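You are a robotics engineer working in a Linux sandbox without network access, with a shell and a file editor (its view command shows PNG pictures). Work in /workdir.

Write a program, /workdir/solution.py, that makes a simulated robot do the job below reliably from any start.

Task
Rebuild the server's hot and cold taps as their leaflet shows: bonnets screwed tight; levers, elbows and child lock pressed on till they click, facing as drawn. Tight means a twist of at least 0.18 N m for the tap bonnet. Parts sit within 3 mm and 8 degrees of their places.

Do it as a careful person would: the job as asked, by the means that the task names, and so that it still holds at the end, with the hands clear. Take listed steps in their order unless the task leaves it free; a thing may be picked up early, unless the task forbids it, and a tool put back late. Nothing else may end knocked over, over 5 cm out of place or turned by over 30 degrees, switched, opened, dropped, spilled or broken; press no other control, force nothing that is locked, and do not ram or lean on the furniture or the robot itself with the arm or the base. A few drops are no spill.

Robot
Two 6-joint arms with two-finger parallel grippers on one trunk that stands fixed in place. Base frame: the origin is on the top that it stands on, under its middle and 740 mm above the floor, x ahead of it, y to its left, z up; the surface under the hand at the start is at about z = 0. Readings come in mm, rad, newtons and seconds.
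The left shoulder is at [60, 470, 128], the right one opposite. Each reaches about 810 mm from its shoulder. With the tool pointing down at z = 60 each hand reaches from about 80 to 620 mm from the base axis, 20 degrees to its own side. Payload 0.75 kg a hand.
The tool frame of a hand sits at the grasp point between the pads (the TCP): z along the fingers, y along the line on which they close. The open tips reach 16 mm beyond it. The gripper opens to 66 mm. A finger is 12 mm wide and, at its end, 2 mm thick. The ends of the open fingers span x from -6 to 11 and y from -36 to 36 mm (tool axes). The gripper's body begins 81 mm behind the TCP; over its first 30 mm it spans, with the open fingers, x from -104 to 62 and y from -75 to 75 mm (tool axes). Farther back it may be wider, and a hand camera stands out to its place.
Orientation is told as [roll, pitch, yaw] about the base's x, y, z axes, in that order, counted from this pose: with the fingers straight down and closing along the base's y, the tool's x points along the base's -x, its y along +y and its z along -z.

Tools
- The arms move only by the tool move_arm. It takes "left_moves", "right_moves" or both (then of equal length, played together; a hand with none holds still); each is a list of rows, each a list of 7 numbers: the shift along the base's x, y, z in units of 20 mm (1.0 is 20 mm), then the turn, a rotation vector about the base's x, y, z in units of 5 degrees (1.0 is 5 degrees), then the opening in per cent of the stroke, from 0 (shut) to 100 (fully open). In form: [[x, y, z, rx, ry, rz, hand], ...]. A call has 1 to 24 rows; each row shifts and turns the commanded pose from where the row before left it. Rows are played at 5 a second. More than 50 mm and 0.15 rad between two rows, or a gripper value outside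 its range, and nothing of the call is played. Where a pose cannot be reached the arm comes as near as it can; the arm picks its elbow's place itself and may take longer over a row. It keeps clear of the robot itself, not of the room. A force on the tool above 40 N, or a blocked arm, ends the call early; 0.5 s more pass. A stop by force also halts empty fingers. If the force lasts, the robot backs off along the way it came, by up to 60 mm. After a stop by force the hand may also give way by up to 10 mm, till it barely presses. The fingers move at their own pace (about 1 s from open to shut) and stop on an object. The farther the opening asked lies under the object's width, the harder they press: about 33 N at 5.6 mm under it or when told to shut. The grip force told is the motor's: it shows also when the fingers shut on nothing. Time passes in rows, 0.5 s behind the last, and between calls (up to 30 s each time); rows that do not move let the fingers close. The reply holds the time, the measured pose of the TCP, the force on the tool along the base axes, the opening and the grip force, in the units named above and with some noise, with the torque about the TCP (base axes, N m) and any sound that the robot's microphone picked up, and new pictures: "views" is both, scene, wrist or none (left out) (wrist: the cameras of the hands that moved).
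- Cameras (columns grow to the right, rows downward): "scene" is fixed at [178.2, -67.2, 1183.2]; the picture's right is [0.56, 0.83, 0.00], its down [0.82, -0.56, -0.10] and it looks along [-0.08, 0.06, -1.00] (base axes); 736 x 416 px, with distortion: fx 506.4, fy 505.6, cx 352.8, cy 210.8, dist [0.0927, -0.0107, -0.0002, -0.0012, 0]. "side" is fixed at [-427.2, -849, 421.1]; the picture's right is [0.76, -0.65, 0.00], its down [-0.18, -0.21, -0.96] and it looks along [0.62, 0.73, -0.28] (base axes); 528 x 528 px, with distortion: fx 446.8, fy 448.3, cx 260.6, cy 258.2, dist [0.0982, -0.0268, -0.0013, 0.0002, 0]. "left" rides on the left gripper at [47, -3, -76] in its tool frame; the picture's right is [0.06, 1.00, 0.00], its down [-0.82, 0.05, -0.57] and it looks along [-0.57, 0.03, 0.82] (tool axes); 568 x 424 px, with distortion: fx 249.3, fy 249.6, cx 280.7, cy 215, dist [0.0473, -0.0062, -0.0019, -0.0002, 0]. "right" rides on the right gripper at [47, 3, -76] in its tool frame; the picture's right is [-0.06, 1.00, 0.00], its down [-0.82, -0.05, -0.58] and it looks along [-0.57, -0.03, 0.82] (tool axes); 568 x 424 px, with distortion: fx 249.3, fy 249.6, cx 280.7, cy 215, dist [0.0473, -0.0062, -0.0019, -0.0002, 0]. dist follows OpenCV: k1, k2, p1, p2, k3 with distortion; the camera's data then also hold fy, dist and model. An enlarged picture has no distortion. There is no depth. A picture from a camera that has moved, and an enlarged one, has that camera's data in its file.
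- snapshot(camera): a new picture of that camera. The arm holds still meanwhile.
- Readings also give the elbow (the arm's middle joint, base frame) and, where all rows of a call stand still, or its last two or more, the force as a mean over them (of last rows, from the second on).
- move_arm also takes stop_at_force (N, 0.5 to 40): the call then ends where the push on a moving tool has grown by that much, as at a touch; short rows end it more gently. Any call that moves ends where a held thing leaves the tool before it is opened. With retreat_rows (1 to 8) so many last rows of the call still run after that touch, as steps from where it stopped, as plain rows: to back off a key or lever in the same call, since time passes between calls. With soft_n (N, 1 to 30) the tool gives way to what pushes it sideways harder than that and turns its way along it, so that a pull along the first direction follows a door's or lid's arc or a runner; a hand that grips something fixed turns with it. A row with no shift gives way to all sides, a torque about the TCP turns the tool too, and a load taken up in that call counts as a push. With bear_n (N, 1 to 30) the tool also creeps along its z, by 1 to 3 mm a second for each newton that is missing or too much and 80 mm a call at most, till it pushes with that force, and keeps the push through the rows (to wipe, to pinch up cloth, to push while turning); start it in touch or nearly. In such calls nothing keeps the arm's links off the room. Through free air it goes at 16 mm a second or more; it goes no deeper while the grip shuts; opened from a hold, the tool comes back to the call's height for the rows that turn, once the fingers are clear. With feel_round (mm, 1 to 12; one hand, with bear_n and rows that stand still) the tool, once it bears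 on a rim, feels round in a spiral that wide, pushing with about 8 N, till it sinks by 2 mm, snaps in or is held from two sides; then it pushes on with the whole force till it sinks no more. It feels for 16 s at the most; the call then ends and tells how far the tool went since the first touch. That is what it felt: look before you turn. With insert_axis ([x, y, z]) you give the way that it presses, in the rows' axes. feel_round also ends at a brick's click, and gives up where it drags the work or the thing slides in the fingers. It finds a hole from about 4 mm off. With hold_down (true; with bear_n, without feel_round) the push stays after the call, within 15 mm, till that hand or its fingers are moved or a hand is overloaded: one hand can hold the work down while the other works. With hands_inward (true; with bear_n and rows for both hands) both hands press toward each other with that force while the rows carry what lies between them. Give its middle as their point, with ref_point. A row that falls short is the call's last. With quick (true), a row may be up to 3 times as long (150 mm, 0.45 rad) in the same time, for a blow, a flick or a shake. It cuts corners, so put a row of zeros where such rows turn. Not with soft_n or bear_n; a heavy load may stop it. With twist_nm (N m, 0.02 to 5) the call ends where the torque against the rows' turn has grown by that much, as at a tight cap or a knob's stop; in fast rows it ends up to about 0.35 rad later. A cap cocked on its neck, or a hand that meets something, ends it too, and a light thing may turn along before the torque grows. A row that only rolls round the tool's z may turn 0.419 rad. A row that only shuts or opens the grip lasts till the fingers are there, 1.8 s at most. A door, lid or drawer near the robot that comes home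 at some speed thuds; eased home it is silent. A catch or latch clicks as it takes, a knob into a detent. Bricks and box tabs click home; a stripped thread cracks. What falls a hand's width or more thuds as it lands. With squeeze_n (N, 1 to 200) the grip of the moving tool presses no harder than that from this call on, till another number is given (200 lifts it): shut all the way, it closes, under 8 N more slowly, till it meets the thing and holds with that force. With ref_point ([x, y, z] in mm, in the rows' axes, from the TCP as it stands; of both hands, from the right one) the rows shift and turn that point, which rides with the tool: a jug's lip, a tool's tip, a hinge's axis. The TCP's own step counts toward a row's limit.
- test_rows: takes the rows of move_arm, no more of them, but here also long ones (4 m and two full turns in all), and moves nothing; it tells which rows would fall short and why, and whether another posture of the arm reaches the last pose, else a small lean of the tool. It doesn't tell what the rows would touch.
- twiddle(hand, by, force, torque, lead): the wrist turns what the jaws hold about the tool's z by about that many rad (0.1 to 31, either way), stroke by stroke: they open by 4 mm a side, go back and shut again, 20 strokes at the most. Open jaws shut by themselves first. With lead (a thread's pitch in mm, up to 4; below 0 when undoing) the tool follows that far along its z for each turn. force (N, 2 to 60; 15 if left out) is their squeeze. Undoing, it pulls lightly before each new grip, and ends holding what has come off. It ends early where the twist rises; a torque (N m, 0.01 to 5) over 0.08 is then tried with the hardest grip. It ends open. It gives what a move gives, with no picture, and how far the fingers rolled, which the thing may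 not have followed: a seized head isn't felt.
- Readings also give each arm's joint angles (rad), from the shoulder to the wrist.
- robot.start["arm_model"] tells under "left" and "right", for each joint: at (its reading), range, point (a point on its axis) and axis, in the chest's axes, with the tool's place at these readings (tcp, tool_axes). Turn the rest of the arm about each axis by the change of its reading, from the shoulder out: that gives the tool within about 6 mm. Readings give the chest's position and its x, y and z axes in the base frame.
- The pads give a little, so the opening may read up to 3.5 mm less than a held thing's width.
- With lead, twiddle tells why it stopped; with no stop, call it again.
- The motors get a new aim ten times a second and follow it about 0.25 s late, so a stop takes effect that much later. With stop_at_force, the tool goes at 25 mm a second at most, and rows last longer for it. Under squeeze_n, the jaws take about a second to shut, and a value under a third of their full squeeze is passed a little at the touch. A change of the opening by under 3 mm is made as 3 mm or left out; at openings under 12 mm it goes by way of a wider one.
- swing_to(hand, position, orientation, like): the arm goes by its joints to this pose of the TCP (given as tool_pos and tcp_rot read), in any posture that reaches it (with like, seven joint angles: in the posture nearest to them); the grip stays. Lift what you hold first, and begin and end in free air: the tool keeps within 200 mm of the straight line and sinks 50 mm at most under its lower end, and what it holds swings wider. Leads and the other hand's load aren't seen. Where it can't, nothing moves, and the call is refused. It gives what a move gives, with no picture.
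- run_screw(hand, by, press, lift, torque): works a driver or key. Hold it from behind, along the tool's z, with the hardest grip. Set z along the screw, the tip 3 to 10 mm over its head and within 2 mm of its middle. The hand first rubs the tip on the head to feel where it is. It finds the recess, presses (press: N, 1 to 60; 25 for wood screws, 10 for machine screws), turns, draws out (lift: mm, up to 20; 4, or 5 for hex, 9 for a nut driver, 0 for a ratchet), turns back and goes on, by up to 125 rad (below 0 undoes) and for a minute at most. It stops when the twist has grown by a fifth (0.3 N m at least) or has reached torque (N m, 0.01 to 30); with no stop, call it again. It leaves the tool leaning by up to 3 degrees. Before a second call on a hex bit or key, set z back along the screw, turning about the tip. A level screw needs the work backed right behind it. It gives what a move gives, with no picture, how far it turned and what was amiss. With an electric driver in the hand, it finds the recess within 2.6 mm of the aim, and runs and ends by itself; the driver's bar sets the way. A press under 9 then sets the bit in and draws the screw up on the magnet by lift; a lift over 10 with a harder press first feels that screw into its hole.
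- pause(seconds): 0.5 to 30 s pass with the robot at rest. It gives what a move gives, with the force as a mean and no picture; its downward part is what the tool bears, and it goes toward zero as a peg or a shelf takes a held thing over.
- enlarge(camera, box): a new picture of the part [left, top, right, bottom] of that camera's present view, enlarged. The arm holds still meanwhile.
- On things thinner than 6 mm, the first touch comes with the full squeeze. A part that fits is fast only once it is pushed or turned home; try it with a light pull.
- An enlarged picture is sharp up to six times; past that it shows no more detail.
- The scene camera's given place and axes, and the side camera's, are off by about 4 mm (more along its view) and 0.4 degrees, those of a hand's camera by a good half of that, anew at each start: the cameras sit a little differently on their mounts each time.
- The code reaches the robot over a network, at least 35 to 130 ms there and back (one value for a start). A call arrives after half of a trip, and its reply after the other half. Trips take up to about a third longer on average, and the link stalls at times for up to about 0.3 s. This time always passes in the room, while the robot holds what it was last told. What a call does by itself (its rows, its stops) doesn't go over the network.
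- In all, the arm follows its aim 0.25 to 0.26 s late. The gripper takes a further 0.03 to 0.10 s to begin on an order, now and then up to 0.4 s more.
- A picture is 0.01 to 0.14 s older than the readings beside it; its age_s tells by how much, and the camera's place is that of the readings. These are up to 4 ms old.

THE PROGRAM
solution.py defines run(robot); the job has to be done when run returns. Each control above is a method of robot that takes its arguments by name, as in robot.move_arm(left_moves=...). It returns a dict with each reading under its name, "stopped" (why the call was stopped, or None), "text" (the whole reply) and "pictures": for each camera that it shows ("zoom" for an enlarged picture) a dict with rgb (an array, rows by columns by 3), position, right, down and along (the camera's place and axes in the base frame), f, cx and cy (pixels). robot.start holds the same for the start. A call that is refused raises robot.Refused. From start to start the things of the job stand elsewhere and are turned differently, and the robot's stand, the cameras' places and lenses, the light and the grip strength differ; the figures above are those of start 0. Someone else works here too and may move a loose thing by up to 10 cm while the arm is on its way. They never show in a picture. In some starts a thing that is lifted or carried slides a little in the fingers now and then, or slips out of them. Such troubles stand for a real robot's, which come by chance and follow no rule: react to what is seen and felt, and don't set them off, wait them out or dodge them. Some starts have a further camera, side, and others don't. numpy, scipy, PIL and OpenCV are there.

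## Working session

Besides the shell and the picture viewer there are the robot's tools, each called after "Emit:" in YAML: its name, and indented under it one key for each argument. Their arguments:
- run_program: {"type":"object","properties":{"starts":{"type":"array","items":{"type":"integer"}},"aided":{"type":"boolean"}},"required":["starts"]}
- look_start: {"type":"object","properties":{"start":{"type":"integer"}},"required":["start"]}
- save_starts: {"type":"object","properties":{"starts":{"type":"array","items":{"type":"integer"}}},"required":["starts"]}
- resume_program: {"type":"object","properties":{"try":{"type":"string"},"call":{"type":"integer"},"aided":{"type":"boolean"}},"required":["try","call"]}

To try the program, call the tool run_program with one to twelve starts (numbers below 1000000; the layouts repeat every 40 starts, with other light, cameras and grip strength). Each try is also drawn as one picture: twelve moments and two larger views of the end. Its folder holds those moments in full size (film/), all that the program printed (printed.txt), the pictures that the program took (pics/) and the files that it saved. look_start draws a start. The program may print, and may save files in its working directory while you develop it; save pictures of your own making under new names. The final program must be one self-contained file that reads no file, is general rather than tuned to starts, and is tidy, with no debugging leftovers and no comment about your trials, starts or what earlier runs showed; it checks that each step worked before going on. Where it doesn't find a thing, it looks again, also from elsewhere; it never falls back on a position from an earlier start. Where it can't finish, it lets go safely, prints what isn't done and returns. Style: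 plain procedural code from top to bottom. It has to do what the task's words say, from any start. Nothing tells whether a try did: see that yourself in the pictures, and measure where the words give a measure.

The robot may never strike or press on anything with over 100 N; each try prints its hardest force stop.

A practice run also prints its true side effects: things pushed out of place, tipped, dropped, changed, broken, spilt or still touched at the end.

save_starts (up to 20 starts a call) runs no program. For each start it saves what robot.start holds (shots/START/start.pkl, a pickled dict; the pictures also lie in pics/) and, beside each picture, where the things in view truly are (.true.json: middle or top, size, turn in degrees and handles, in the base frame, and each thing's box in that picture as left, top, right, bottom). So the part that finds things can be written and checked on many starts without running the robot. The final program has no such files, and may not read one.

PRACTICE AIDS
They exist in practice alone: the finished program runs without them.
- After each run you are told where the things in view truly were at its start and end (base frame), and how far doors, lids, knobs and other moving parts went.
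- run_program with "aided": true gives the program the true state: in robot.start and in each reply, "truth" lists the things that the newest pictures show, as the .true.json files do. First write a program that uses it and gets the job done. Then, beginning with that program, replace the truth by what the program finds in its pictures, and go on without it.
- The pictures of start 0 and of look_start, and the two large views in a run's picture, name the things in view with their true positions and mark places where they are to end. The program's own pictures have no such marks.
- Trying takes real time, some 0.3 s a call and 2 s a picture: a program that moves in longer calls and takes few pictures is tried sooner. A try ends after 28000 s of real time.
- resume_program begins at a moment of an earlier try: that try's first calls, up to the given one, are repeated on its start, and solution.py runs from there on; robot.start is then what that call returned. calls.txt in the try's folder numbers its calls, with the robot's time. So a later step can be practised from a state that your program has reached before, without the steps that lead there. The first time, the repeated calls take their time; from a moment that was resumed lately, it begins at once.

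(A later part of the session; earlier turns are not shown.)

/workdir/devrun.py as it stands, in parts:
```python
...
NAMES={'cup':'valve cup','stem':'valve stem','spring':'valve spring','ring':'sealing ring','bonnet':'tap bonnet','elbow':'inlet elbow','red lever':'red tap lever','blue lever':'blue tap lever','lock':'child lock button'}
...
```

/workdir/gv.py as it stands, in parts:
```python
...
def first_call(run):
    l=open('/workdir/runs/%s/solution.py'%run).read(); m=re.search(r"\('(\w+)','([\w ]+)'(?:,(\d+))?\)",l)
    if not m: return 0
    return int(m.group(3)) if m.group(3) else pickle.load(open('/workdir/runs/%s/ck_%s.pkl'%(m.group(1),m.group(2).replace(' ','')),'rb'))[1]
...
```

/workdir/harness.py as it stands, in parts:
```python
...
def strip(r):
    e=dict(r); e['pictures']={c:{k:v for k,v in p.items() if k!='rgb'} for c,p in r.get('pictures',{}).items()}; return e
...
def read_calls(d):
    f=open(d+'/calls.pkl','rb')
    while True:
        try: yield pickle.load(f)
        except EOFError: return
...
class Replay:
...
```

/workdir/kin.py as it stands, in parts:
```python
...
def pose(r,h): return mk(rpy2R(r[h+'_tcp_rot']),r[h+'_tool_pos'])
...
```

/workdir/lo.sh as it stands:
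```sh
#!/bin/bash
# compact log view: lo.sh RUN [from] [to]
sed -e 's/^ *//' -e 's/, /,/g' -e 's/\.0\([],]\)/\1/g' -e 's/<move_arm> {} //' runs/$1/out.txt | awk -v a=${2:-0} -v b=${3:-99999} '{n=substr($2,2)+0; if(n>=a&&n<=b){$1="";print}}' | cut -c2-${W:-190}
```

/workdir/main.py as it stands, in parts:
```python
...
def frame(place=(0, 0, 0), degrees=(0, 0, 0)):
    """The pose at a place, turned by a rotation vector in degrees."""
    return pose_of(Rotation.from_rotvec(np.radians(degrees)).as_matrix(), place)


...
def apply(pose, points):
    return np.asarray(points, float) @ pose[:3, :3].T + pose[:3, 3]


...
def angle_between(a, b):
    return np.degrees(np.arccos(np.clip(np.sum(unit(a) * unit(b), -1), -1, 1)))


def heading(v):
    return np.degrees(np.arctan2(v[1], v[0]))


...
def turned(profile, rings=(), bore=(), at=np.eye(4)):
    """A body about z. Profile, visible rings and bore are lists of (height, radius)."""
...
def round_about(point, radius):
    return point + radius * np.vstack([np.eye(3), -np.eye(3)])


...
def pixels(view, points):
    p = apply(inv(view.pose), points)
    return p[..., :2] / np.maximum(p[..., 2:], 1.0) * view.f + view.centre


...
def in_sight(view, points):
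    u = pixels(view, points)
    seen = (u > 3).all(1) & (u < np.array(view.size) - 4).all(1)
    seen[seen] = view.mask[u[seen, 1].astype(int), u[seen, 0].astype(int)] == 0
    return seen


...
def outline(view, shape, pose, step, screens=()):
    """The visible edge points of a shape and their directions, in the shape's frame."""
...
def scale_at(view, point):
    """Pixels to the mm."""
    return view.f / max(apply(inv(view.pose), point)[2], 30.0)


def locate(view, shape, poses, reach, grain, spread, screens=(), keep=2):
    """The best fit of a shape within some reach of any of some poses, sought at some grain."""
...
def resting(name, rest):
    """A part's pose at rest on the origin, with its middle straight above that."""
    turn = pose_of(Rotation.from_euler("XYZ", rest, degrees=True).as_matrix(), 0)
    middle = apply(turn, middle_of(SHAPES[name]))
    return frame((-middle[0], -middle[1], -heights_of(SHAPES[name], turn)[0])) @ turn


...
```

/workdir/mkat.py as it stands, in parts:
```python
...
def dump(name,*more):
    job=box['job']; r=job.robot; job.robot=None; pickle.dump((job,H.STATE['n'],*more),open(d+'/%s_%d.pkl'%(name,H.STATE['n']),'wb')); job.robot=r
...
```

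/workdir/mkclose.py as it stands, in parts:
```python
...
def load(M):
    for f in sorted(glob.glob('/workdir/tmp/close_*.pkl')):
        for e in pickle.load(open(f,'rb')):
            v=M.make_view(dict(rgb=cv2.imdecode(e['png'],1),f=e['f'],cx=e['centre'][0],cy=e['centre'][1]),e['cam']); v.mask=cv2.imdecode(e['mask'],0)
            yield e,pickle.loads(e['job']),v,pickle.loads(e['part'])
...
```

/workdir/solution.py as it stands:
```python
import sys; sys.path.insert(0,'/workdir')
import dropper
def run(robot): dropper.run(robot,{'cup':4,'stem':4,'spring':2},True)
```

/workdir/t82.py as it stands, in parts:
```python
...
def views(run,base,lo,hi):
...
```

```bash
cd /workdir && cat src/a_geometry.py
```

```text
"""Rebuilds the server's hot and cold taps as their leaflet shows.

Things are located by fitting their outlines to the edges in pictures. The tap unit itself
serves to calibrate both arms. Lengths are in mm; a pose is a 4 x 4 matrix in the base frame.
"""
from collections import Counter
from itertools import product
from types import SimpleNamespace as Record

import cv2
import numpy as np
from scipy.optimize import least_squares
from scipy.spatial.transform import Rotation

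inv = np.linalg.inv
norm = np.linalg.norm


# ---------------------------------------------------------------------------------- geometry

def unit(v):
    v = np.asarray(v, float)
    return v / np.maximum(norm(v, axis=-1, keepdims=True), 1e-12)


def pose_of(axes, place):
    pose = np.zeros(np.shape(axes)[:-2] + (4, 4))
    pose[..., :3, :3], pose[..., :3, 3], pose[..., 3, 3] = axes, place, 1
    return pose


def frame(place=(0, 0, 0), degrees=(0, 0, 0)):
    """The pose at a place, turned by a rotation vector in degrees."""
    return pose_of(Rotation.from_rotvec(np.radians(degrees)).as_matrix(), place)


def swing(point, degrees):
    """The turn about a point."""
    return frame(point, degrees) @ frame(-np.asarray(point))


def motion(six):
    """The pose for a shift and a rotation vector in rad."""
    return pose_of(Rotation.from_rotvec(six[..., 3:]).as_matrix(), six[..., :3])


def six_of(pose):
    turn = Rotation.from_matrix(pose[..., :3, :3]).as_rotvec()
    return np.concatenate([pose[..., :3, 3], turn], -1)


def apply(pose, points):
    return np.asarray(points, float) @ pose[:3, :3].T + pose[:3, 3]


def lifted(pose, height):
    return frame((0, 0, height)) @ pose


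def level_ways(step):
    """Level unit vectors all round, some degrees apart."""
    angles = np.radians(range(0, 360, step))
    return np.c_[np.cos(angles), np.sin(angles), 0 * angles]


def angle_between(a, b):
    return np.degrees(np.arccos(np.clip(np.sum(unit(a) * unit(b), -1), -1, 1)))


def heading(v):
    return np.degrees(np.arctan2(v[1], v[0]))


# ------------------------------------------------------------------------------------ shapes
# A shape is a list of pieces: turned bodies, boxes and drawn lines.

def turned(profile, rings=(), bore=(), at=np.eye(4)):
    """A body about z. Profile, visible rings and bore are lists of (height, radius)."""
    profile = np.array(profile, float)
    low, high, radius = profile[0, 0], profile[-1, 0], profile[:, 1].max()
    return Record(form="turned", at=at, profile=profile, rings=rings, bore=np.array(bore, float),
                  middle=np.array([0, 0, (low + high) / 2]),
                  half=np.array([radius, radius, (high - low) / 2]))


def box(half, at, rounding=0.0):
    return Record(form="box", at=at, middle=np.zeros(3), half=np.array(half, float),
                  rounding=rounding)


def drawn(points):
    return Record(form="drawn", at=np.eye(4), points=np.array(points, float))


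def placed(shape, pose):
    return [Record(**{**vars(piece), "at": pose @ piece.at}) for piece in shape]


def solid(shape):
    return [piece for piece in shape if piece.form != "drawn"]


def middle_of(shape):
    corners = np.vstack([apply(p.at, p.middle + p.half * np.array([[1], [-1]]))
                         for p in solid(shape)])
    return (corners.min(0) + corners.max(0)) / 2


def hull_points(piece):
    """Points whose convex hull is the piece, with some more along its length."""
    if piece.form == "box":
        steps = np.linspace(-1, 1, 4)
        return apply(piece.at, piece.half * np.stack(np.meshgrid(*[steps] * 3), -1).reshape(-1, 3))
    z = np.r_[piece.profile[:, 0], np.linspace(*piece.profile[[0, -1], 0], 5)][:, None]
    r, a = np.interp(z, *piece.profile.T), np.radians(np.arange(0, 360, 15))
    return apply(piece.at, np.stack([r * np.cos(a), r * np.sin(a), z + 0 * a], -1).reshape(-1, 3))


def heights_of(shape, pose):
    z = apply(pose, np.vstack([hull_points(piece) for piece in solid(shape)]))[:, 2]
    return z.min(), z.max()


def inner_points(shape):
    points = []
    for piece in solid(shape):
        steps = np.stack(np.meshgrid(*[np.linspace(-0.85, 0.85, 6)] * 3), -1).reshape(-1, 3)
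        grid = apply(piece.at, piece.middle + piece.half * steps)
        points.append(grid[encloses(piece, grid)])
    return np.vstack(points)


def covering_balls(shape, margin):
    """Balls (x, y, z, radius, margin) in a row along each piece."""
    balls = []
    for piece in solid(shape):
        wide = piece.half[0] if piece.form == "turned" else norm(piece.half[:2])
        count = int(piece.half[2] / wide) + 1
        step = piece.half[2] / count
        for z in step * np.arange(1 - count, count, 2):
            balls.append([*apply(piece.at, piece.middle + [0, 0, z]), np.hypot(wide, step), margin])
    return balls


def round_about(point, radius):
    return point + radius * np.vstack([np.eye(3), -np.eye(3)])


def encloses(piece, points, skin=0.15):
    p = apply(inv(piece.at), points)
    if piece.form == "box":
        return distance_to(piece, points) < -skin
    z, r = p[..., 2], np.hypot(p[..., 0], p[..., 1])
    wall = np.minimum(np.interp(z - skin, *piece.profile.T), np.interp(z + skin, *piece.profile.T))
    inside = (np.abs(z - piece.middle[2]) < piece.half[2] - skin) & (r < wall - skin)
    return inside & (r > np.interp(z, *piece.bore.T) + skin) if len(piece.bore) else inside


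def distance_to(piece, points):
    """Signed distance to a box, or to the cylinder round a turned body."""
    p = np.abs(apply(inv(piece.at), points) - piece.middle)
    if piece.form == "box":
        d = p - (piece.half - piece.rounding)
        return norm(np.maximum(d, 0), axis=-1) + np.minimum(d.max(-1), 0) - piece.rounding
    side, end = np.hypot(p[..., 0], p[..., 1]) - piece.half[0], p[..., 2] - piece.half[2]
    outside = np.hypot(np.maximum(side, 0), np.maximum(end, 0))
    return outside + np.minimum(np.maximum(side, end), 0)


def along_line(a, b, step):
    count = max(1, int(norm(b - a) / step))
    share = (np.arange(count) + 0.5)[:, None] / count
    return a + (b - a) * share, np.tile(unit(b - a), (count, 1))


def edges_of(piece, eye, step):
    """Points and directions along the edges that a piece shows to an eye."""
    eye = apply(inv(piece.at), eye)
    found = [(np.zeros((0, 3)), np.zeros((0, 3)))]
    if piece.form == "drawn":
        found += [along_line(a, b, step) for a, b in zip(piece.points, piece.points[1:])]
    elif piece.form == "turned":
        for z, r in piece.rings:
            a = np.linspace(0, 2 * np.pi, max(10, int(2 * np.pi * r / step)), endpoint=False)
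            c, s = np.cos(a), np.sin(a)
            found.append((np.c_[r * c, r * s, z + 0 * a], np.c_[-s, c, 0 * a]))
        for (z0, r0), (z1, r1) in zip(piece.profile, piece.profile[1:]):
            cosine = (r0 + (r1 - r0) * (eye[2] - z0) / (z1 - z0)) / max(norm(eye[:2]), 1e-6)
            if z1 - z0 > 1.2 and abs(cosine) < 1:
                for a in np.arctan2(eye[1], eye[0]) + np.arccos(cosine) * np.array([1, -1]):
                    out = np.array([np.cos(a), np.sin(a), 0])
                    found.append(along_line(out * r0 + [0, 0, z0], out * r1 + [0, 0, z1], step))
    else:
        core = np.diag(piece.half - piece.rounding)
        for i in range(3):
            for a, b in ((1, 1), (1, -1), (-1, 1), (-1, -1)):
                u, v = a * core[(i + 1) % 3], b * core[(i + 2) % 3]
                out = unit(np.cross(core[i], u + v - eye))
                out *= np.sign(out @ (unit(u) + unit(v)))
                if piece.rounding == 0 or min(out @ u, out @ v) >= 0:
                    middle = u + v + piece.rounding * out
                    found.append(along_line(middle - core[i], middle + core[i], step))
    points, directions = (np.vstack(x) for x in zip(*found))
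    return apply(piece.at, points), directions @ piece.at[:3, :3].T


def hidden_by(shape, points, eye):
    """Which of some points a shape hides from an eye."""
    rays = unit(eye - points)
    hidden = np.zeros(len(points), bool)
    for piece in solid(shape):
        to_middle = apply(piece.at, piece.middle) - points
        nearest = np.sum(to_middle * rays, 1)
        chord = np.sqrt(np.maximum(piece.half @ piece.half - np.sum(to_middle ** 2, 1)
                                   + nearest ** 2, 0))
        ask = ~hidden & (chord > 0) & (nearest + chord > 0.4)
        first, last = np.maximum(nearest - chord, 0.4)[ask], (nearest + chord)[ask]
        steps = first[:, None] + (last - first)[:, None] * np.linspace(0, 1, 30) ** 1.5
        samples = points[ask, None] + rays[ask, None] * steps[..., None]
        hidden[ask] = encloses(piece, samples).any(1)
    return hidden
```

```bash
cd /workdir && ls runs/069_start1090; cat > tmp/q.py <<'E'
import harness as H, numpy as np
n=0
for name,kw,r in H.read_calls('runs/069_start1090'):
    if not isinstance(r,str) and n in (155,):
        for t in r.get('truth') or []:
            if 'cup' in t['name']: print(n,name,t)
    n+=1
E
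./py tmp/q.py; cat mkscans.py; cat t99.py t100.py
```

```text
__pycache__
calls.pkl
calls.txt
ck_cup.pkl
film
film.png
fits
held.pkl
main_used.py
out.txt
pics
printed.txt
solution.py
155 enlarge {'name': 'valve cup', 'centre': [195.0, -223.0, 10.0], 'size': [20.0, 20.0, 20.0], 'yaw': -37.0, 'tilt': 93, 'foot_top_z': [-4.0, 23.0]}
155 enlarge {'name': 'valve cup', 'centre': [137.0, -174.0, 10.0], 'size': [20.0, 20.0, 20.0], 'yaw': 137.0, 'tilt': 93, 'foot_top_z': [-4.0, 23.0]}
"""dev: replay the first search of a run; store every scan's job and view"""
import sys,pickle,harness as H,devrun,numpy as np,cv2,zlib
for run in sys.argv[1:]:
    d='/workdir/runs/'+run; M=devrun.load_main(d+'/main_used.py'); rb=H.Replay(d,open('/dev/null','w')); H.STATE['n']=0
    sc=M.scan; store=[]
    def scan(job,view,*a):
        r=job.robot; job.robot=None; v=dict(vars(view)); v['lab']=None; v['responses']={}
        store.append(zlib.compress(pickle.dumps((job,H.STATE['n'],v)),1)); job.robot=r
        return sc(job,view,*a)
    M.scan=scan
    def stop(job): raise KeyboardInterrupt
    M.assemble=stop
    try: M.run(rb)
    except BaseException as e: pass
    pickle.dump(store,open(d+'/scans.pkl','wb')); print(run,len(store),flush=True)
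"""dev: independent scans of stored views: true and false finds"""
import sys,pickle,zlib,numpy as np,harness as H,cv2,glob,time,devrun
M=devrun.load_main(sys.argv[1]); sys.modules['M']=M; sys.modules['main']=M
import t89
out={}; t0=time.time()
for run in sys.argv[3:]:
    T=t89.truths(run); res=[]
    for job,n,view in __import__("itertools").islice(t89.scans(run),20):
        job.things=[t for t in job.things if t.kind not in M.KINDS]; job.found_empty=[]
        M.scan(job,view,list(M.KINDS))
        res+=[(n,p.kind,M.place_of(p).round().astype(int).tolist(),round(float(p.quality),2),p.glimpsed,t89.nearest(T,p)<12) for p in job.things if p.kind in M.KINDS]
    out[run]=res
pickle.dump(out,open(sys.argv[2],'wb')); print('time',time.time()-t0)
import pickle,sys,numpy as np
A,B=[pickle.load(open(f,'rb')) for f in sys.argv[1:3]]
for nm,D in (('old',A),('new',B)):
    r=sum(D.values(),[]); print(nm,'true sure',sum(x[5] and x[3]>.66 for x in r),'true doubt',sum(x[5] and x[3]<=.66 for x in r),'false sure',sum(not x[5] and x[3]>.66 for x in r),'false doubt',sum(not x[5] and x[3]<=.66 for x in r))
def has(L,x): return [y for y in L if y[0]==x[0] and y[1]==x[1] and np.linalg.norm(np.subtract(y[2],x[2]))<10]
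for run in A:
    lost=[x[:4] for x in A[run] if x[5] and not has(B[run],x)]; won=[x[:4] for x in B[run] if x[5] and not has(A[run],x)]
    print(run[4:],'LOST',lost,'WON',won,'FALSE',[x[:4] for x in B[run] if not x[5] and x[3]>.66],'was',sum(not x[5] and x[3]>.66 for x in A[run]))
```

```bash
cd /workdir && cat > mkdrop.py <<'E'
"""dev: replay a dropper run; store every scan's and look's job, view and truth"""
import sys,os,pickle,harness as H,devrun,dropper,numpy as np,zlib,shutil
run,last=sys.argv[1],int(sys.argv[2]); d='/workdir/runs/'+run
src=open(d+'/solution.py').read(); args=eval('('+src.split('dropper.run(robot,')[1].strip())
w='/workdir/tmp/rp_'+run; os.makedirs(w,exist_ok=True); os.chdir(w)
dropper.shutil.copy=lambda a,b:shutil.copyfile(d+'/main_used.py',b)
H.Proxy=lambda r:r
rb=H.Replay(d,open(w+'/out.txt','w')); H.STATE['n']=0; store=[]
ins=devrun.instrument
def instrument(M):
    ins(M,save=False); sc=M.scan; lp=M.look_at_part; hv=M.hand_view; L={}
    def keep(what,job,view,part=None):
        if H.STATE['n']>last: raise KeyboardInterrupt
        r=job.robot; job.robot=None; v=dict(vars(view)); v['lab']=None; v['responses']={}
        store.append(zlib.compress(pickle.dumps((what,job,H.STATE['n'],v,H.STATE['truth'],part)),1)); job.robot=r
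    def scan(job,view,*a): keep('scan',job,view); return sc(job,view,*a)
    def hand_view(job,*a):
        v=hv(job,*a)
        if L.get('p'): keep('look',job,v,L.pop('p'))
        return v
    def look(job,arm,part,*a): L['p']=part; return lp(job,arm,part,*a)
    M.scan=scan; M.hand_view=hand_view; M.look_at_part=look
devrun.instrument=instrument
try: dropper.run(rb,*args)
except BaseException as e: print(repr(e))
pickle.dump(store,open(d+'/views.pkl','wb')); print(run,len(store),H.STATE['n'],flush=True)
E
(python mkdrop.py 069_start1089 440; python mkdrop.py 069_start1092 450) > tmp/m1.txt 2>&1 &
(python mkdrop.py 069_start1090 370; python mkdrop.py 069_start1091 800) > tmp/m2.txt 2>&1 &
sleep 5; cat py; W=175 ./lo.sh 069_start1092 | grep -E "DROPPED|SEARCHED|GIVEN|==|put down|closer" | cut -c1-170
```

```text
#!/bin/bash
PYTHONPATH=/workdir:$PYTHONPATH exec timeout 570 python "$@"
#49 SEARCHED all missing [] ['block[253,-228,9] q0.62','spring[274,8,11] q0.68','block[272,269,9] q0.58']
#52 closer cup[349,-155,10] q0.78 -> ['cup[373,147,10] q0.83','cup[348,-157,10] q1.06n'] pic1
#52 == cup[348,-157,10] q1.06n side -1 right cost 0.5 0.0 sort [0,0,0] q [0.8,0.4,1.7,-0,1,0]
#69 DROPPED cup at [320,-340,0] [([324,-408,10],93)]
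#80 closer cup[373,147,10] q0.83 -> ['cup[347,-157,9] q1.00','cup[373,148,10] q1.08n'] pic5
#80 == cup[373,148,10] q1.08n side 1 left cost 0.5 0.0 sort [0,0,0] q [-0.8,0.5,1.6,0,1.1,-0]
#97 DROPPED cup at [40,180,0] [([61,208,10],93)]
#106 closer cup[373,148,10] q1.00 -> ['cup[347,-157,9] q1.00'] pic9
#111 closer cup[347,-157,9] q1.00 -> [] pic10
#144 closer cup[329,-405,10] q0.46 up-1.0 -> [] pic13
#258 closer cup[62,205,10] q0.64 up-1.0n -> ['cup[325,-411,10] q0.70 up-0.0n','cup[62,205,10] q0.77 up-0.0n'] pic14
#258 SEARCHED ['cup'] missing [] ['cup[325,-411,10] q0.70 up-0.0n','cup[62,205,10] q0.77 up-0.0n']
#258 == cup[62,205,10] q0.77 up-0.0n side None left cost 9.2 4.0 sort [0,45,0] q [-1,0.2,2.4,-0.8,1.1,2.5]
#281 put down [180,180,0] TRUE [179,181] z[0,20] yaw-67 tilt0
#284 closer cup[180,180,10] q1.00 -> ['cup[325,-411,10] q0.70 up-0.0n','cup[181,179,11] q1.06n'] pic19
#284 == cup[181,179,11] q1.06n side 1 left cost 0.5 0.0 sort [0,0,0] q [-1.2,0.1,2.2,0,0.9,0.1]
#302 DROPPED cup at [40,180,0] [([106,270,10],90)]
#309 closer cup[181,180,11] q1.00 -> ['cup[325,-411,10] q0.70 up-0.0n'] pic23
#309 == cup[325,-411,10] q0.70 up-0.0n side None right cost 8.4 2.0 sort [0,-45,0] q [0,0.5,1.8,0.2,1.6,0.2]
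#332 put down [140,160,0] TRUE [136,167] z[0,20] yaw-38 tilt0
#338 closer cup[140,160,10] q1.00 -> ['cup[138,164,10] q1.06n'] pic28
#338 == cup[138,164,10] q1.06n side 1 left cost 0.5 0.0 sort [0,0,0] q [-1.3,0.1,2.2,0,0.9,-0]
#358 DROPPED cup at [40,180,0] [([42,82,10],90)]
#365 closer cup[138,165,10] q1.00 -> [] pic32
#399 closer cup[45,81,10] q0.56 up-0.0 -> ['cup[111,270,10] q0.53 up0.0','cup[43,79,10] q0.88 up0.0n'] pic35
#402 closer cup[111,270,10] q0.53 up0.0 -> ['cup[43,79,10] q0.88 up0.0n','cup[107,267,10] q0.71 up0.0n'] pic36
#402 SEARCHED ['cup'] missing [] ['cup[43,79,10] q0.88 up0.0n','cup[107,267,10] q0.71 up0.0n']
#402 == cup[107,267,10] q0.71 up0.0n side None left cost 16.8 2.2 sort [0,75,0] q [-1.3,-0.4,2.7,-0.1,0.5,0.3]
#421 put down [95,-9,10] TRUE [97,3] z[-4,23] yaw-29 tilt93
#428 closer cup[100,0,10] q1.00 up0.0 -> ['cup[43,79,10] q0.88 up0.0n'] pic41
#440 GIVEN UP cup
#446 closer stem[478,235,26] q0.82 -> ['stem[6,-215,26] q0.86','stem[478,238,26] q0.99n'] pic44
#446 == stem[478,238,26] q0.99n side None left cost 1.3 0.5 sort [1,0,0] q [-0.5,0.5,1.4,-0,1.2,0]
#481 DROPPED stem at [180,180,0] [([218,232,6],97)]
#492 closer stem[6,-215,26] q0.86 -> ['stem[477,238,25] q1.00','stem[2,-213,26] q1.07n'] pic53
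#492 == stem[2,-213,26] q1.07n side -1 right cost 0.1 0.0 sort [0,0,0] q [1.8,-0.1,2.3,-0,0.9,-0]
#510 DROPPED stem at [320,-340,0] [([392,-441,6],97)]
#518 closer stem[2,-214,27] q1.00 -> ['stem[477,238,25] q1.00'] pic57
#523 closer stem[477,238,25] q1.00 -> [] pic58
#555 SEARCHED ['stem'] missing [] ['stem[394,-439,6] q0.67 up-0.1','stem[222,230,6] q0.74 up-0.1']
#559 closer stem[222,230,6] q0.74 up-0.1 -> ['stem[394,-439,6] q0.67 up-0.1','stem[221,231,6] q0.96 up-0.1n'] pic61
#559 == stem[221,231,6] q0.96 up-0.1n side -1 right cost 7.3 4.0 sort [0,52,0] q [1.5,1.1,0.7,-0.6,0.8,0.9]
#581 DROPPED stem at [0,-140,0] [([43,-151,6],97)]
#592 closer stem[220,231,5] q1.00 up-0.1 -> ['stem[394,-439,6] q0.67 up-0.1'] pic65
#597 closer stem[394,-439,6] q0.67 up-0.1 -> ['stem[391,-445,6] q0.83 up-0.1n'] pic66
#597 == stem[391,-445,6] q0.83 up-0.1n side -1 right cost 8.5 5.3 sort [0,52,0] q [0.6,0.2,2.3,-1.1,0.9,2.4]
#618 DROPPED stem at [340,-180,0] [([318,-252,6],97)]
#626 closer stem[392,-443,4] q1.00 up-0.1 -> [] pic70
#662 closer stem[320,-252,6] q0.63 up-0.1 -> ['stem[49,-147,6] q0.58 up-0.1','stem[318,-255,6] q0.78 up-0.1n'] pic73
#665 closer stem[49,-147,6] q0.58 up-0.1 -> ['stem[318,-255,6] q0.78 up-0.1n','stem[43,-150,6] q0.85 up-0.1n'] pic74
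#665 SEARCHED ['stem'] missing [] ['stem[318,-255,6] q0.78 up-0.1n','stem[43,-150,6] q0.85 up-0.1n']
#665 == stem[43,-150,6] q0.85 up-0.1n side -1 right cost 8.7 5.5 sort [0,52,0] q [1.1,0.1,2.4,1.2,0.8,-2.4]
#693 == stem[318,-255,6] q0.78 up-0.1n side None right cost 12.5 0.7 sort [0,98,0] q [0.7,0.2,2.1,0,0.9,0.7]
#713 put down [26,-140,9] TRUE [1,-141] z[-6,18] yaw-92 tilt97
#716 closer stem[0,-140,6] q1.00 up-0.1 -> ['stem[0,-140,6] q0.87 up-0.1n'] pic86
#716 == stem[0,-140,6] q0.87 up-0.1n side 1 right cost 7.6 3.6 sort [0,-52,0] q [2.2,0.5,1.9,-0.7,1.3,-0.6]
#748 == stem[241,37,87] q1.50n side 1 left cost 0.2 0.1 sort [0,0,0] q [-1.2,0.4,1.4,0.1,1.3,0.1]
#778 == spring[202,-373,7] q1.00n side 1 right cost 0.8 0.6 sort [0,0,0] q [0.6,-0.3,2.7,0,0.8,0.1]
#798 DROPPED spring at [0,-140,0] [([67,-199,6],90)]
#807 closer spring[201,-373,7] q1.00 -> ['spring[221,-11,11] q1.02'] pic104
#810 closer spring[221,-11,11] q1.02 -> ['spring[223,-11,11] q0.94n'] pic105
#810 == spring[223,-11,11] q0.94n side -1 right cost 1.8 1.5 sort [0,8,0] q [1.2,0.7,1.2,0,1.4,0.2]
#826 DROPPED spring at [60,-180,0] [([63,-205,6],90)]
#835 closer spring[222,-11,11] q1.00 -> [] pic109
#867 closer spring[240,-177,15] q0.63 -> ['spring[69,-201,6] q0.85 up0.0','spring[169,-47,7] q0.50','spring[213,-166,7] q0.50'] pic112
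#870 closer spring[169,-47,7] q0.50 -> ['spring[69,-201,6] q0.85 up0.0','spring[213,-166,7] q0.50'] pic113
#873 closer spring[213,-166,7] q0.50 -> ['spring[69,-201,6] q0.85 up0.0'] pic114
#943 SEARCHED ['spring'] missing [] ['spring[69,-201,6] q0.85 up0.0','spring[95,-178,6] q0.89 up-0.0n']
#943 == spring[95,-178,6] q0.89 up-0.0n side 1 right cost 5.2 3.0 sort [0,-45,0] q [1.8,0.4,2,-0.5,1.4,-0.5]
#959 closer spring[69,-201,6] q0.85 up0.0 -> ['spring[91,-178,-1] q0.89 up-0.0','spring[66,-203,6] q0.82 up-0.0n'] pic117
#959 == spring[66,-203,6] q0.82 up-0.0n side -1 right cost 6.4 2.4 sort [0,-52,0] q [1.1,0.2,2.2,0.6,1.2,0.6]
#993 closer spring[91,-178,-1] q0.89 up-0.0 -> ['spring[94,-177,7] q0.85 up0.0n'] pic125
#993 == spring[94,-177,7] q0.85 up0.0n side 1 right cost 7.1 4.3 sort [0,45,0] q [1.8,0.4,2,-0.6,1.4,2.6]
#1052 closer spring[240,-176,15] q0.50 -> ['spring[213,-166,7] q0.50','spring[169,-47,7] q0.50'] pic133
#1055 closer spring[213,-166,7] q0.50 -> ['spring[169,-47,7] q0.50'] pic134
#1058 closer spring[169,-47,7] q0.50 -> [] pic135
#1236 closer spring[265,52,11] q0.54 -> [] pic137
#1435 SEARCHED ['spring'] missing ['spring'] []
#1441 GIVEN UP spring
```

```bash
cd /workdir && W=200 ./lo.sh 069_start1092 940 1060; echo; W=200 ./lo.sh 069_start1089 895 980 ; W=200 ./lo.sh 069_start1089 1324 1400; tail -30 runs/069_start1092/printed.txt
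```

```text
#943 SEARCHED ['spring'] missing [] ['spring[69,-201,6] q0.85 up0.0','spring[95,-178,6] q0.89 up-0.0n']
#943 == spring[95,-178,6] q0.89 up-0.0n side 1 right cost 5.2 3.0 sort [0,-45,0] q [1.8,0.4,2,-0.5,1.4,-0.5]
#946 look True q0.58 col0.58 d [-4.1,0.7,-0] pic115
#948 look True q0.60 col0.73 d [0.2,-0.9,-7.6] pic116
#954 stopped in row 1 (right hand): the force on the tool passed its limit at 42 N [cmd=meas]
#954 settle failed [1.2,6.1] [1.8,0.4,2,-0.5,1.4,-0.5] [0,-0.3,2]
#956 MOVE FAILED
#959 closer spring[69,-201,6] q0.85 up0.0 -> ['spring[91,-178,-1] q0.89 up-0.0','spring[66,-203,6] q0.82 up-0.0n'] pic117
#959 == spring[66,-203,6] q0.82 up-0.0n side -1 right cost 6.4 2.4 sort [0,-52,0] q [1.1,0.2,2.2,0.6,1.2,0.6]
#962 look True q0.55 col0.62 d [0.7,-0.2,-0.1] pic118
#964 look True q0.56 col0.79 d [-2,-0.8,-0.3] pic119
#968 grip w12.2 f10.3 miss [0.7,0.7]
#971 held q0.66 w12.2 d [0,-0,0] [0,1,0] pic120
#974 held q0.66 w12.2 d [0.1,0,0.9] [0,2,0] pic121
#976 held q0.70 w12.2 d [-0.3,0,0.6] [0,1,0] pic122
#978 lowered True us q0.72 [-1.1,0.2,-1.1] from [-0.1,-0.3,-1.3] to [-0,-1.3,-1.4] dF [0,11,4] w12.2 lean 56
#987 INSPECT spring -1 False q0.82 col0.79 [-1.1,-1.2,14.8] tilt0 turn-44 us q0.79 [-0.1,0,-0.1] pic123 TRUE [240,-60] z[66,84] yaw25 tilt9
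#990 INSPECT stem -1 True q0.68 col1.00 [-0.7,-1.5,13.5] tilt9 turn0 us q0.80 [-0.2,0.1,-0.1] pic124 TRUE [240,-59] z[49,103] yaw56 tilt9
#993 closer spring[91,-178,-1] q0.89 up-0.0 -> ['spring[94,-177,7] q0.85 up0.0n'] pic125
#993 == spring[94,-177,7] q0.85 up0.0n side 1 right cost 7.1 4.3 sort [0,45,0] q [1.8,0.4,2,-0.6,1.4,2.6]
#997 look True q0.54 col0.58 d [-4.5,0.9,0.3] pic126
#999 look True q0.63 col0.92 d [-0.5,0.5,-0.4] pic127
#1002 grip w12.2 f10.6 miss [0.3,0.2]
#1005 held q0.74 w12.2 d [0.2,0,0.1] [0,0,0] pic128
#1009 held q0.76 w12.2 d [-0,0,0.1] [0,-1,0] pic129
#1011 held q0.82 w12.2 d [0.1,-0.1,-0.3] [0,1,0] pic130
#1015 lowered True us q0.76 [-0.7,-0,-0.2] from [-0.4,-0.1,-0.8] to [0.5,0.6,-0.3] dF [0,4,5] w12.2 lean 45
#1021 INSPECT spring 1 True q0.73 col0.92 [-0.7,1.1,-1] tilt5 turn0 us q0.84 [0.1,0.1,-0.3] pic131 TRUE [240,40] z[66,84] yaw96 tilt173
#1021 STRAYS spring
#1031 INSPECT spring -1 False q1.00 col0.92 [-0,-0,0] tilt0 turn0 us q0.81 [0.3,-0.1,-0.5] pic132 TRUE [240,-60] z[66,84] yaw25 tilt9
#1052 closer spring[240,-176,15] q0.50 -> ['spring[213,-166,7] q0.50','spring[169,-47,7] q0.50'] pic133
#1055 closer spring[213,-166,7] q0.50 -> ['spring[169,-47,7] q0.50'] pic134
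#1058 closer spring[169,-47,7] q0.50 -> [] pic135

#895 DROPPED spring at [320,-340,0] [([123,-177,8],0)]
#895 PUT BACK spring
#900 MOVE FAILED
#903 closer spring[128,-179,8] q1.00 -> ['spring[146,80,7] q0.79'] pic110
#909 closer spring[146,80,7] q0.79 -> ['spring[145,80,7] q1.01n'] pic111
#909 == spring[145,80,7] q1.01n side 1 left cost 0.6 0.3 sort [0,0,0] q [-1.3,0.3,1.8,-0,1,-0.6]
#912 look True q0.75 col0.71 d [-0.3,0.2,0.4] pic112
#914 look True q0.68 col0.77 d [-0,0.4,0.5] pic113
#917 grip w13.2 f9.5 miss [0.3,1.5]
#920 held q0.73 w13.2 d [0.3,0.1,-0.5] [0,-1,0] pic114
#923 held q0.77 w13.2 d [-0,0,0.3] [1,0,0] pic115
#925 held q0.76 w13.2 d [-0,-0,0.2] [0,0,0] pic116
#928 lowered True us q0.81 [-0.6,0,0.3] from [0.2,-0,0.2] to [0.3,-0.8,-0.1] dF [0,-4,6] w13.2 lean 1
#937 INSPECT spring 1 False q1.01 col0.77 [-0.3,-0.8,17.5] tilt0 turn-14 us q0.78 [-0.9,-0.4,0.6] pic117 TRUE [190,40] z[66,84] yaw67 tilt169
#940 INSPECT stem 1 True q0.80 col1.00 [-0.3,1.3,5.9] tilt9 turn0 us q0.82 [-0.4,-0.3,0.6] pic118 TRUE [190,40] z[49,103] yaw-14 tilt11
#940 STRAYS spring
#946 INSPECT spring 1 False q1.00 col1.00 [0,0,0] tilt0 turn0 us q0.79 [-0.1,-0.8,0.2] pic119 TRUE [190,40] z[66,84] yaw67 tilt169
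#952 INSPECT spring -1 False q1.00 col1.00 [0,0,0] tilt0 turn0 us q0.81 [0.1,-0.2,0] pic120 TRUE [190,40] z[66,84] yaw67 tilt169
#975 closer spring[2,-75,7] q0.55 -> ['spring[344,-318,6] q0.90 up0.0'] pic121
#1324 SEARCHED ['spring'] missing ['spring'] ['spring[343,-318,6] q0.97 up0.0n']
#1324 == spring[343,-318,6] q0.97 up0.0n side -1 right cost 6.0 2.0 sort [0,-52,0] q [0.4,0.6,1.7,0.2,1.6,0.2]
#1327 look True q0.57 col0.60 d [-0.2,-0.3,-0.1] pic122
#1329 look True q0.49 col0.75 d [0.1,-2,0] pic123
#1336 grip w12.5 f6.8 miss [1.5,0.5]
#1339 held q0.64 w12.5 d [-0.2,0.1,-0] [0,2,0] pic124
#1343 held q0.59 w12.5 d [0.4,-0.1,0.2] [0,2,0] pic125
#1345 held q0.58 w12.5 d [0.1,-0.1,-0.2] [0,1,0] pic126
#1347 lowered True us q0.81 [-0.4,1.5,0.5] from [0.1,0.1,-0.3] to [0.2,0.2,1.1] dF [1,-2,0] w12.5 lean 57
#1353 INSPECT spring -1 True q0.73 col0.75 [0.6,0.5,0.8] tilt3 turn0 us q0.78 [-0.5,0.3,0.5] pic127 TRUE [192,-55] z[66,84] yaw113 tilt170
#1353 STRAYS spring
#1356 INSPECT spring 1 True q0.72 col0.75 [-1.1,0.5,-0] tilt3 turn0 us q0.84 [0.7,1.2,0.5] pic128 TRUE [190,40] z[66,84] yaw67 tilt169
#1356 ASSEMBLED None
#1359 END cpu 778
Both taps are rebuilt.
```

```bash
cd /workdir && sleep 420; cat tmp/m1.txt tmp/m2.txt
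```

```text
KeyboardInterrupt()
069_start1089 104 442
KeyboardInterrupt()
069_start1090 78 374
```

```bash
cd /workdir && cat > t109.py <<'E'
"""dev: stored views of dropper runs"""
import sys,pickle,zlib,main as M,numpy as np,cv2
from devrun import NAMES
def views(run):
    for s in pickle.load(open('runs/%s/views.pkl'%run,'rb')):
        what,job,n,v,T,part=pickle.loads(zlib.decompress(s)); view=M.Record(**v)
        view.lab=cv2.cvtColor(cv2.GaussianBlur(view.rgb.astype(np.float32)/255,(0,0),0.8),cv2.COLOR_RGB2Lab)
        yield what,job,n,view,T or [],part
def crop(view,c,r,size=260):
    u=M.pixels(view,c); s=M.scale_at(view,c)*r
    A=np.array([[size/(2*s),0,size/2-u[0]*size/(2*s)],[0,size/(2*s),size/2-u[1]*size/(2*s)]])
    return cv2.warpAffine(view.rgb[:,:,::-1],A,(size,size),flags=cv2.INTER_CUBIC),A
def overlay(im,A,view,shape,pose,col=(0,0,255),step=1.5):
    pts,_=M.outline(view,shape,pose,step)
    for x,y in M.pixels(view,M.apply(pose,pts))@A[:,:2].T+A[:,2]: cv2.circle(im,(int(x*8),int(y*8)),7,col,-1,cv2.LINE_AA,3)
    return im
def sheet(ims,cols,path='tmp/a.png'):
    ims=ims+[ims[0]*0]*(-len(ims)%cols)
    cv2.imwrite(path,np.vstack([np.hstack(ims[i:i+cols]) for i in range(0,len(ims),cols)]))
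def label(im,t): cv2.putText(im,t,(3,13),0,0.42,(0,0,0),3); cv2.putText(im,t,(3,13),0,0.42,(255,255,255),1); return im
if __name__=='__main__':
    ims=[]
    for run in sys.argv[1:]:
        for what,job,n,view,T,part in views(run):
            for t in T:
                if 'cup' in t['name'] and 60<t['tilt']<120:
                    c=np.array(t['centre'])
                    if M.in_sight(view,M.round_about(c,10)).all() and M.scale_at(view,c)>4:
                        ims.append(label(crop(view,c,30)[0],'%s #%d %s s%.1f t%d y%d'%(run[-2:],n,what,M.scale_at(view,c),t['tilt'],t['yaw'])))
    print(len(ims)); sheet(ims[:24],6)
E
./py t109.py 069_start1089 069_start1090
```

```text
10
```

View /workdir/tmp/a.png

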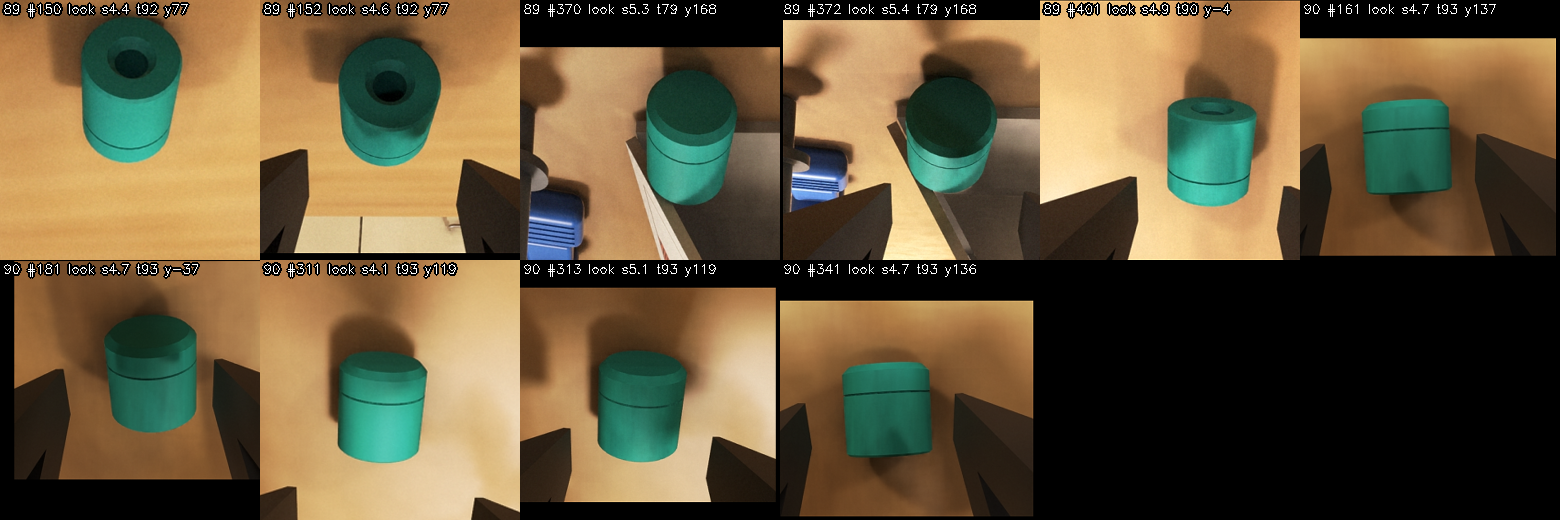

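```bash
cd /workdir && cat tmp/m1.txt tmp/m2.txt; cat > t110.py <<'E'
import sys,main as M,numpy as np,cv2
from t109 import *
ims=[]; shape=M.SHAPES['cup']
for run in sys.argv[3:]:
    for what,job,n,view,T,part in views(run):
        for t in T:
            if 'cup' in t['name'] and 85<t['tilt']<120:
                c=np.array(t['centre']); s=M.scale_at(view,c)
                if M.in_sight(view,M.round_about(c,10)).all() and float(sys.argv[1])<s<float(sys.argv[2]):
                    grain=max(0.8,1.2/s); F=[]
                    for turn in range(0,360,15):
                        p=M.frame((*c[:2],0),(0,0,turn))@M.resting('cup',M.LYING)
                        F.append(M.locate(view,shape,[p],16,grain,(4,4,0.7,1,1,7)))
                    F.sort(key=lambda f:-f.quality); b=F[0]
                    o=[f for f in F if f.pose[:3,2]@b.pose[:3,2]<-.8]
                    up=[M.locate(view,shape,[M.frame((*c[:2],0))@M.resting('cup',r)],16,grain,(4,4,0.7,1,1,7)).quality for r in (M.UPRIGHT,M.INVERTED)]
                    im,A=crop(view,M.apply(b.pose,[0,0,10]),20); overlay(im,A,view,shape,b.pose)
                    ims.append(label(im,'%s #%d s%.1f q%.2f/%.2f u%.2f i%.2f'%(run[-2:],n,s,b.quality,o[0].quality if o else 0,*up)))
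print(len(ims)); sheet(ims[:30],6)
E
./py t110.py 2 9 069_start1089 069_start1090
```

```text
KeyboardInterrupt()
069_start1089 104 442
KeyboardInterrupt()
069_start1090 78 374
29
```

View /workdir/tmp/a.png

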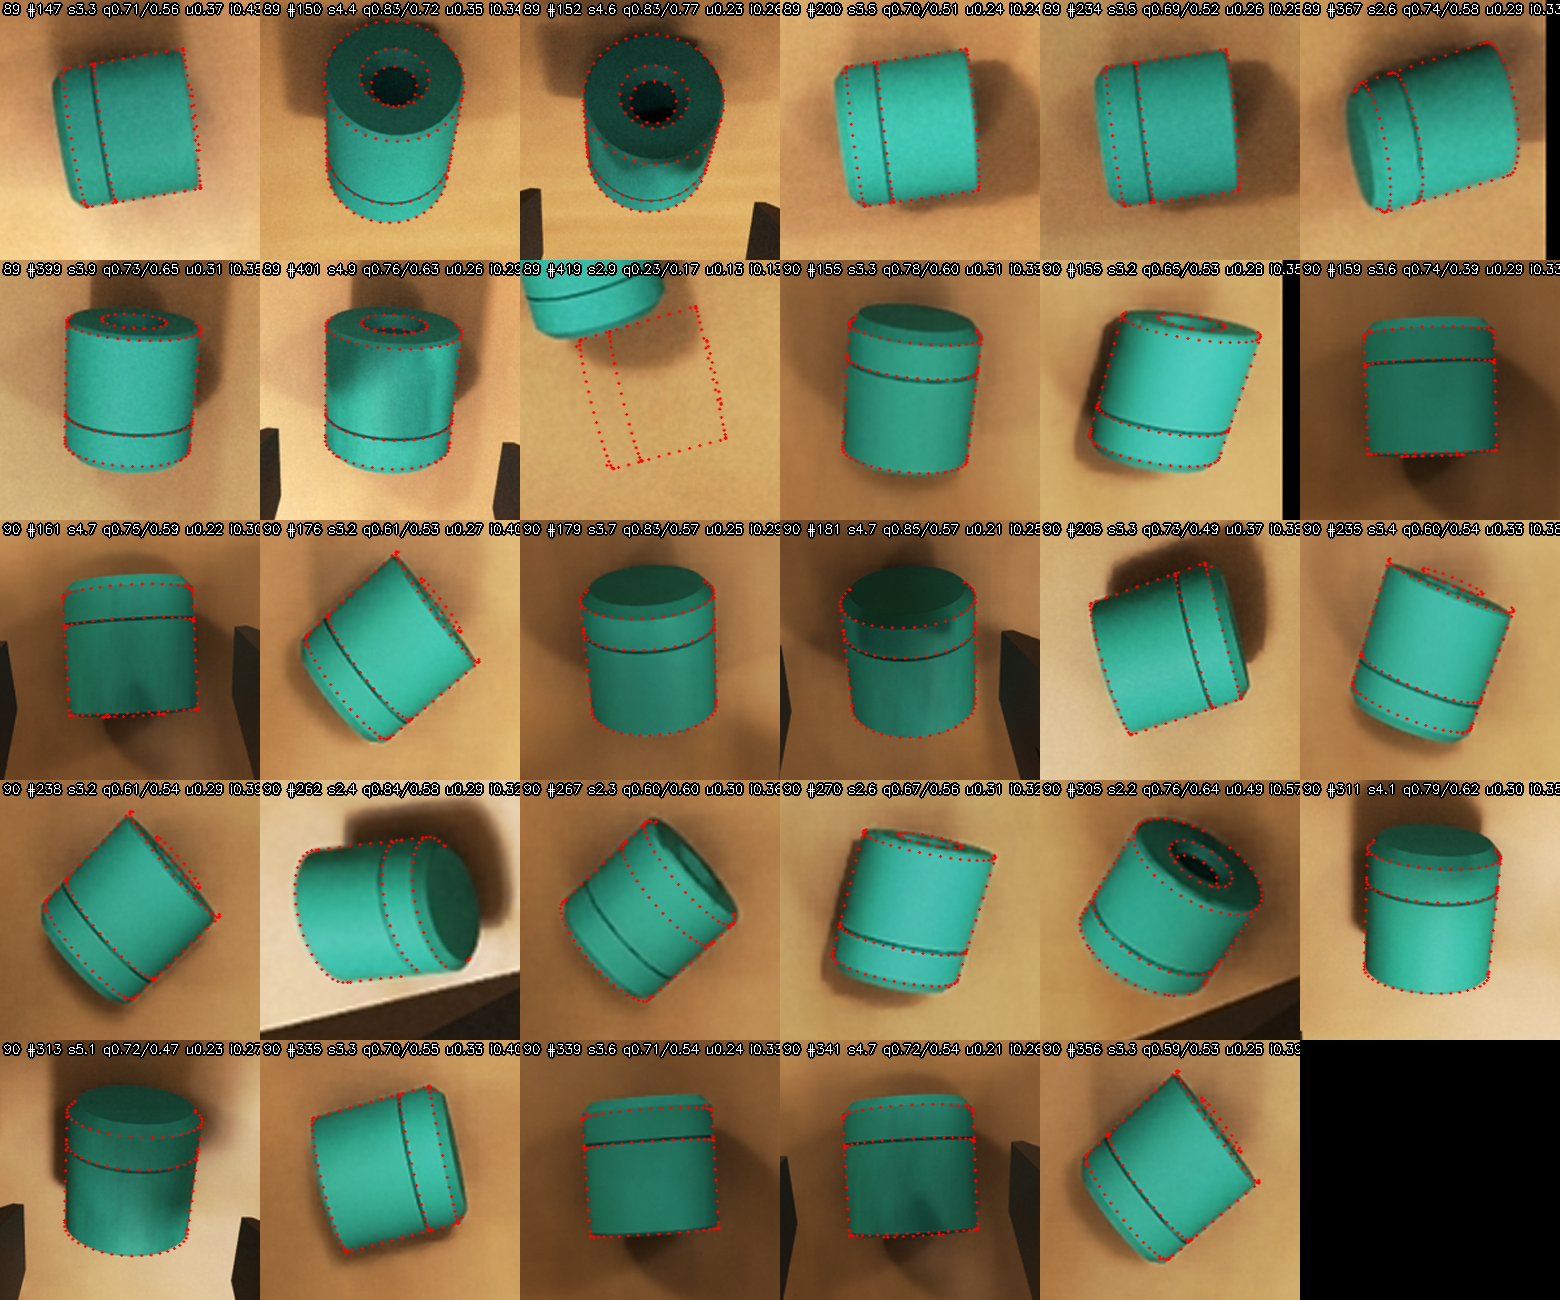

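```bash
cd /workdir && cat tmp/m1.txt tmp/m2.txt; cat > t111.py <<'E'
import sys,main as M,numpy as np,cv2
from t109 import *
def cup(top=(19.5,9.93),end=(0,8.4),seam=6.15,ch=1.55):
    return [M.turned([(0,8.4),(1.55,9.93),(19.5,9.93),(20,9.5)],[(ch,9.93),(seam,9.93),top,(20,4.8),(18.45,3.26)]+([end] if end else []),[(5.9,-1),(6,3.26),(18.45,3.26),(20,4.8)])]
V={'old':cup(end=None),'end':cup(),'top':cup((19.9,9.8)),'top2':cup((20,9.6)),'end2':cup(end=(0,8.1)),'end3':cup(end=(0,8.7)),'seam5.8':cup(seam=5.8),'seam6.5':cup(seam=6.5),'ch':cup(ch=1.9)}
R=[]
for run in sys.argv[3:]:
    for what,job,n,view,T,part in views(run):
        for t in T:
            if 'cup' in t['name'] and 85<t['tilt']<120:
                c=np.array(t['centre']); s=M.scale_at(view,c)
                if M.in_sight(view,M.round_about(c,10)).all() and float(sys.argv[1])<s<float(sys.argv[2]):
                    grain=max(0.8,1.2/s)
                    b=max((M.locate(view,V['end'],[M.frame((*c[:2],0),(0,0,turn))@M.resting('cup',M.LYING)],16,grain,(4,4,0.7,1,1,7)) for turn in range(0,360,15)),key=lambda f:f.quality)
                    if b.quality<.4: continue
                    q=[M.locate(view,sh,[b.pose],1,grain,(4,4,0.7,1,1,7)).quality for sh in V.values()]
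                    f=M.locate(view,V['end'],[b.pose],1,grain,(4,4,2,3,3,7)); q.append(f.quality)
                    R.append(q); print(run[-2:],n,t['tilt'],t['yaw'],int(M.heading(b.pose[:3,2])),np.round(q,2),int(M.angle_between(f.pose[:3,2],[0,0,1])),M.apply(f.pose,[0,0,10])[2].round(1))
print(list(V),np.mean(R,0).round(3))
E
./py t111.py 2 9 069_start1089 069_start1090
```

```text
KeyboardInterrupt()
069_start1089 104 442
KeyboardInterrupt()
069_start1090 78 374bash: 19965 Killed                     ./py t111.py 2 9 069_start1089 069_start1090
```

```bash
cd /workdir && free -m; ps aux --sort=-rss | head -5 | cut -c1-200; tail -2 tmp/rp_069_start109[12]/out.txt | cut -c1-200; ls -la runs/069*/views.pkl
```

```text
               total        used        free      shared  buff/cache   available
Mem:            3984        2837        1186          13         168        1147
Swap:              0           0           0
USER       PID %CPU %MEM    VSZ   RSS TTY      STAT START   TIME COMMAND
root         1  0.6  0.3  69380 15576 ?        S<Ll Dec28   9:17 /process_api --firecracker-init --addr 0.0.0.0:2024 --max-ws-buffer-size 32768 --block-local-connections --log-vsock-port 5002 --contro
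-rw-r--r-- 1 agent agent 1787969424 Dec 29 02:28 runs/069_start1089/views.pkl
-rw-r--r-- 1 agent agent 1283096700 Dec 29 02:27 runs/069_start1090/views.pkltail: option used in invalid context -- 2
```

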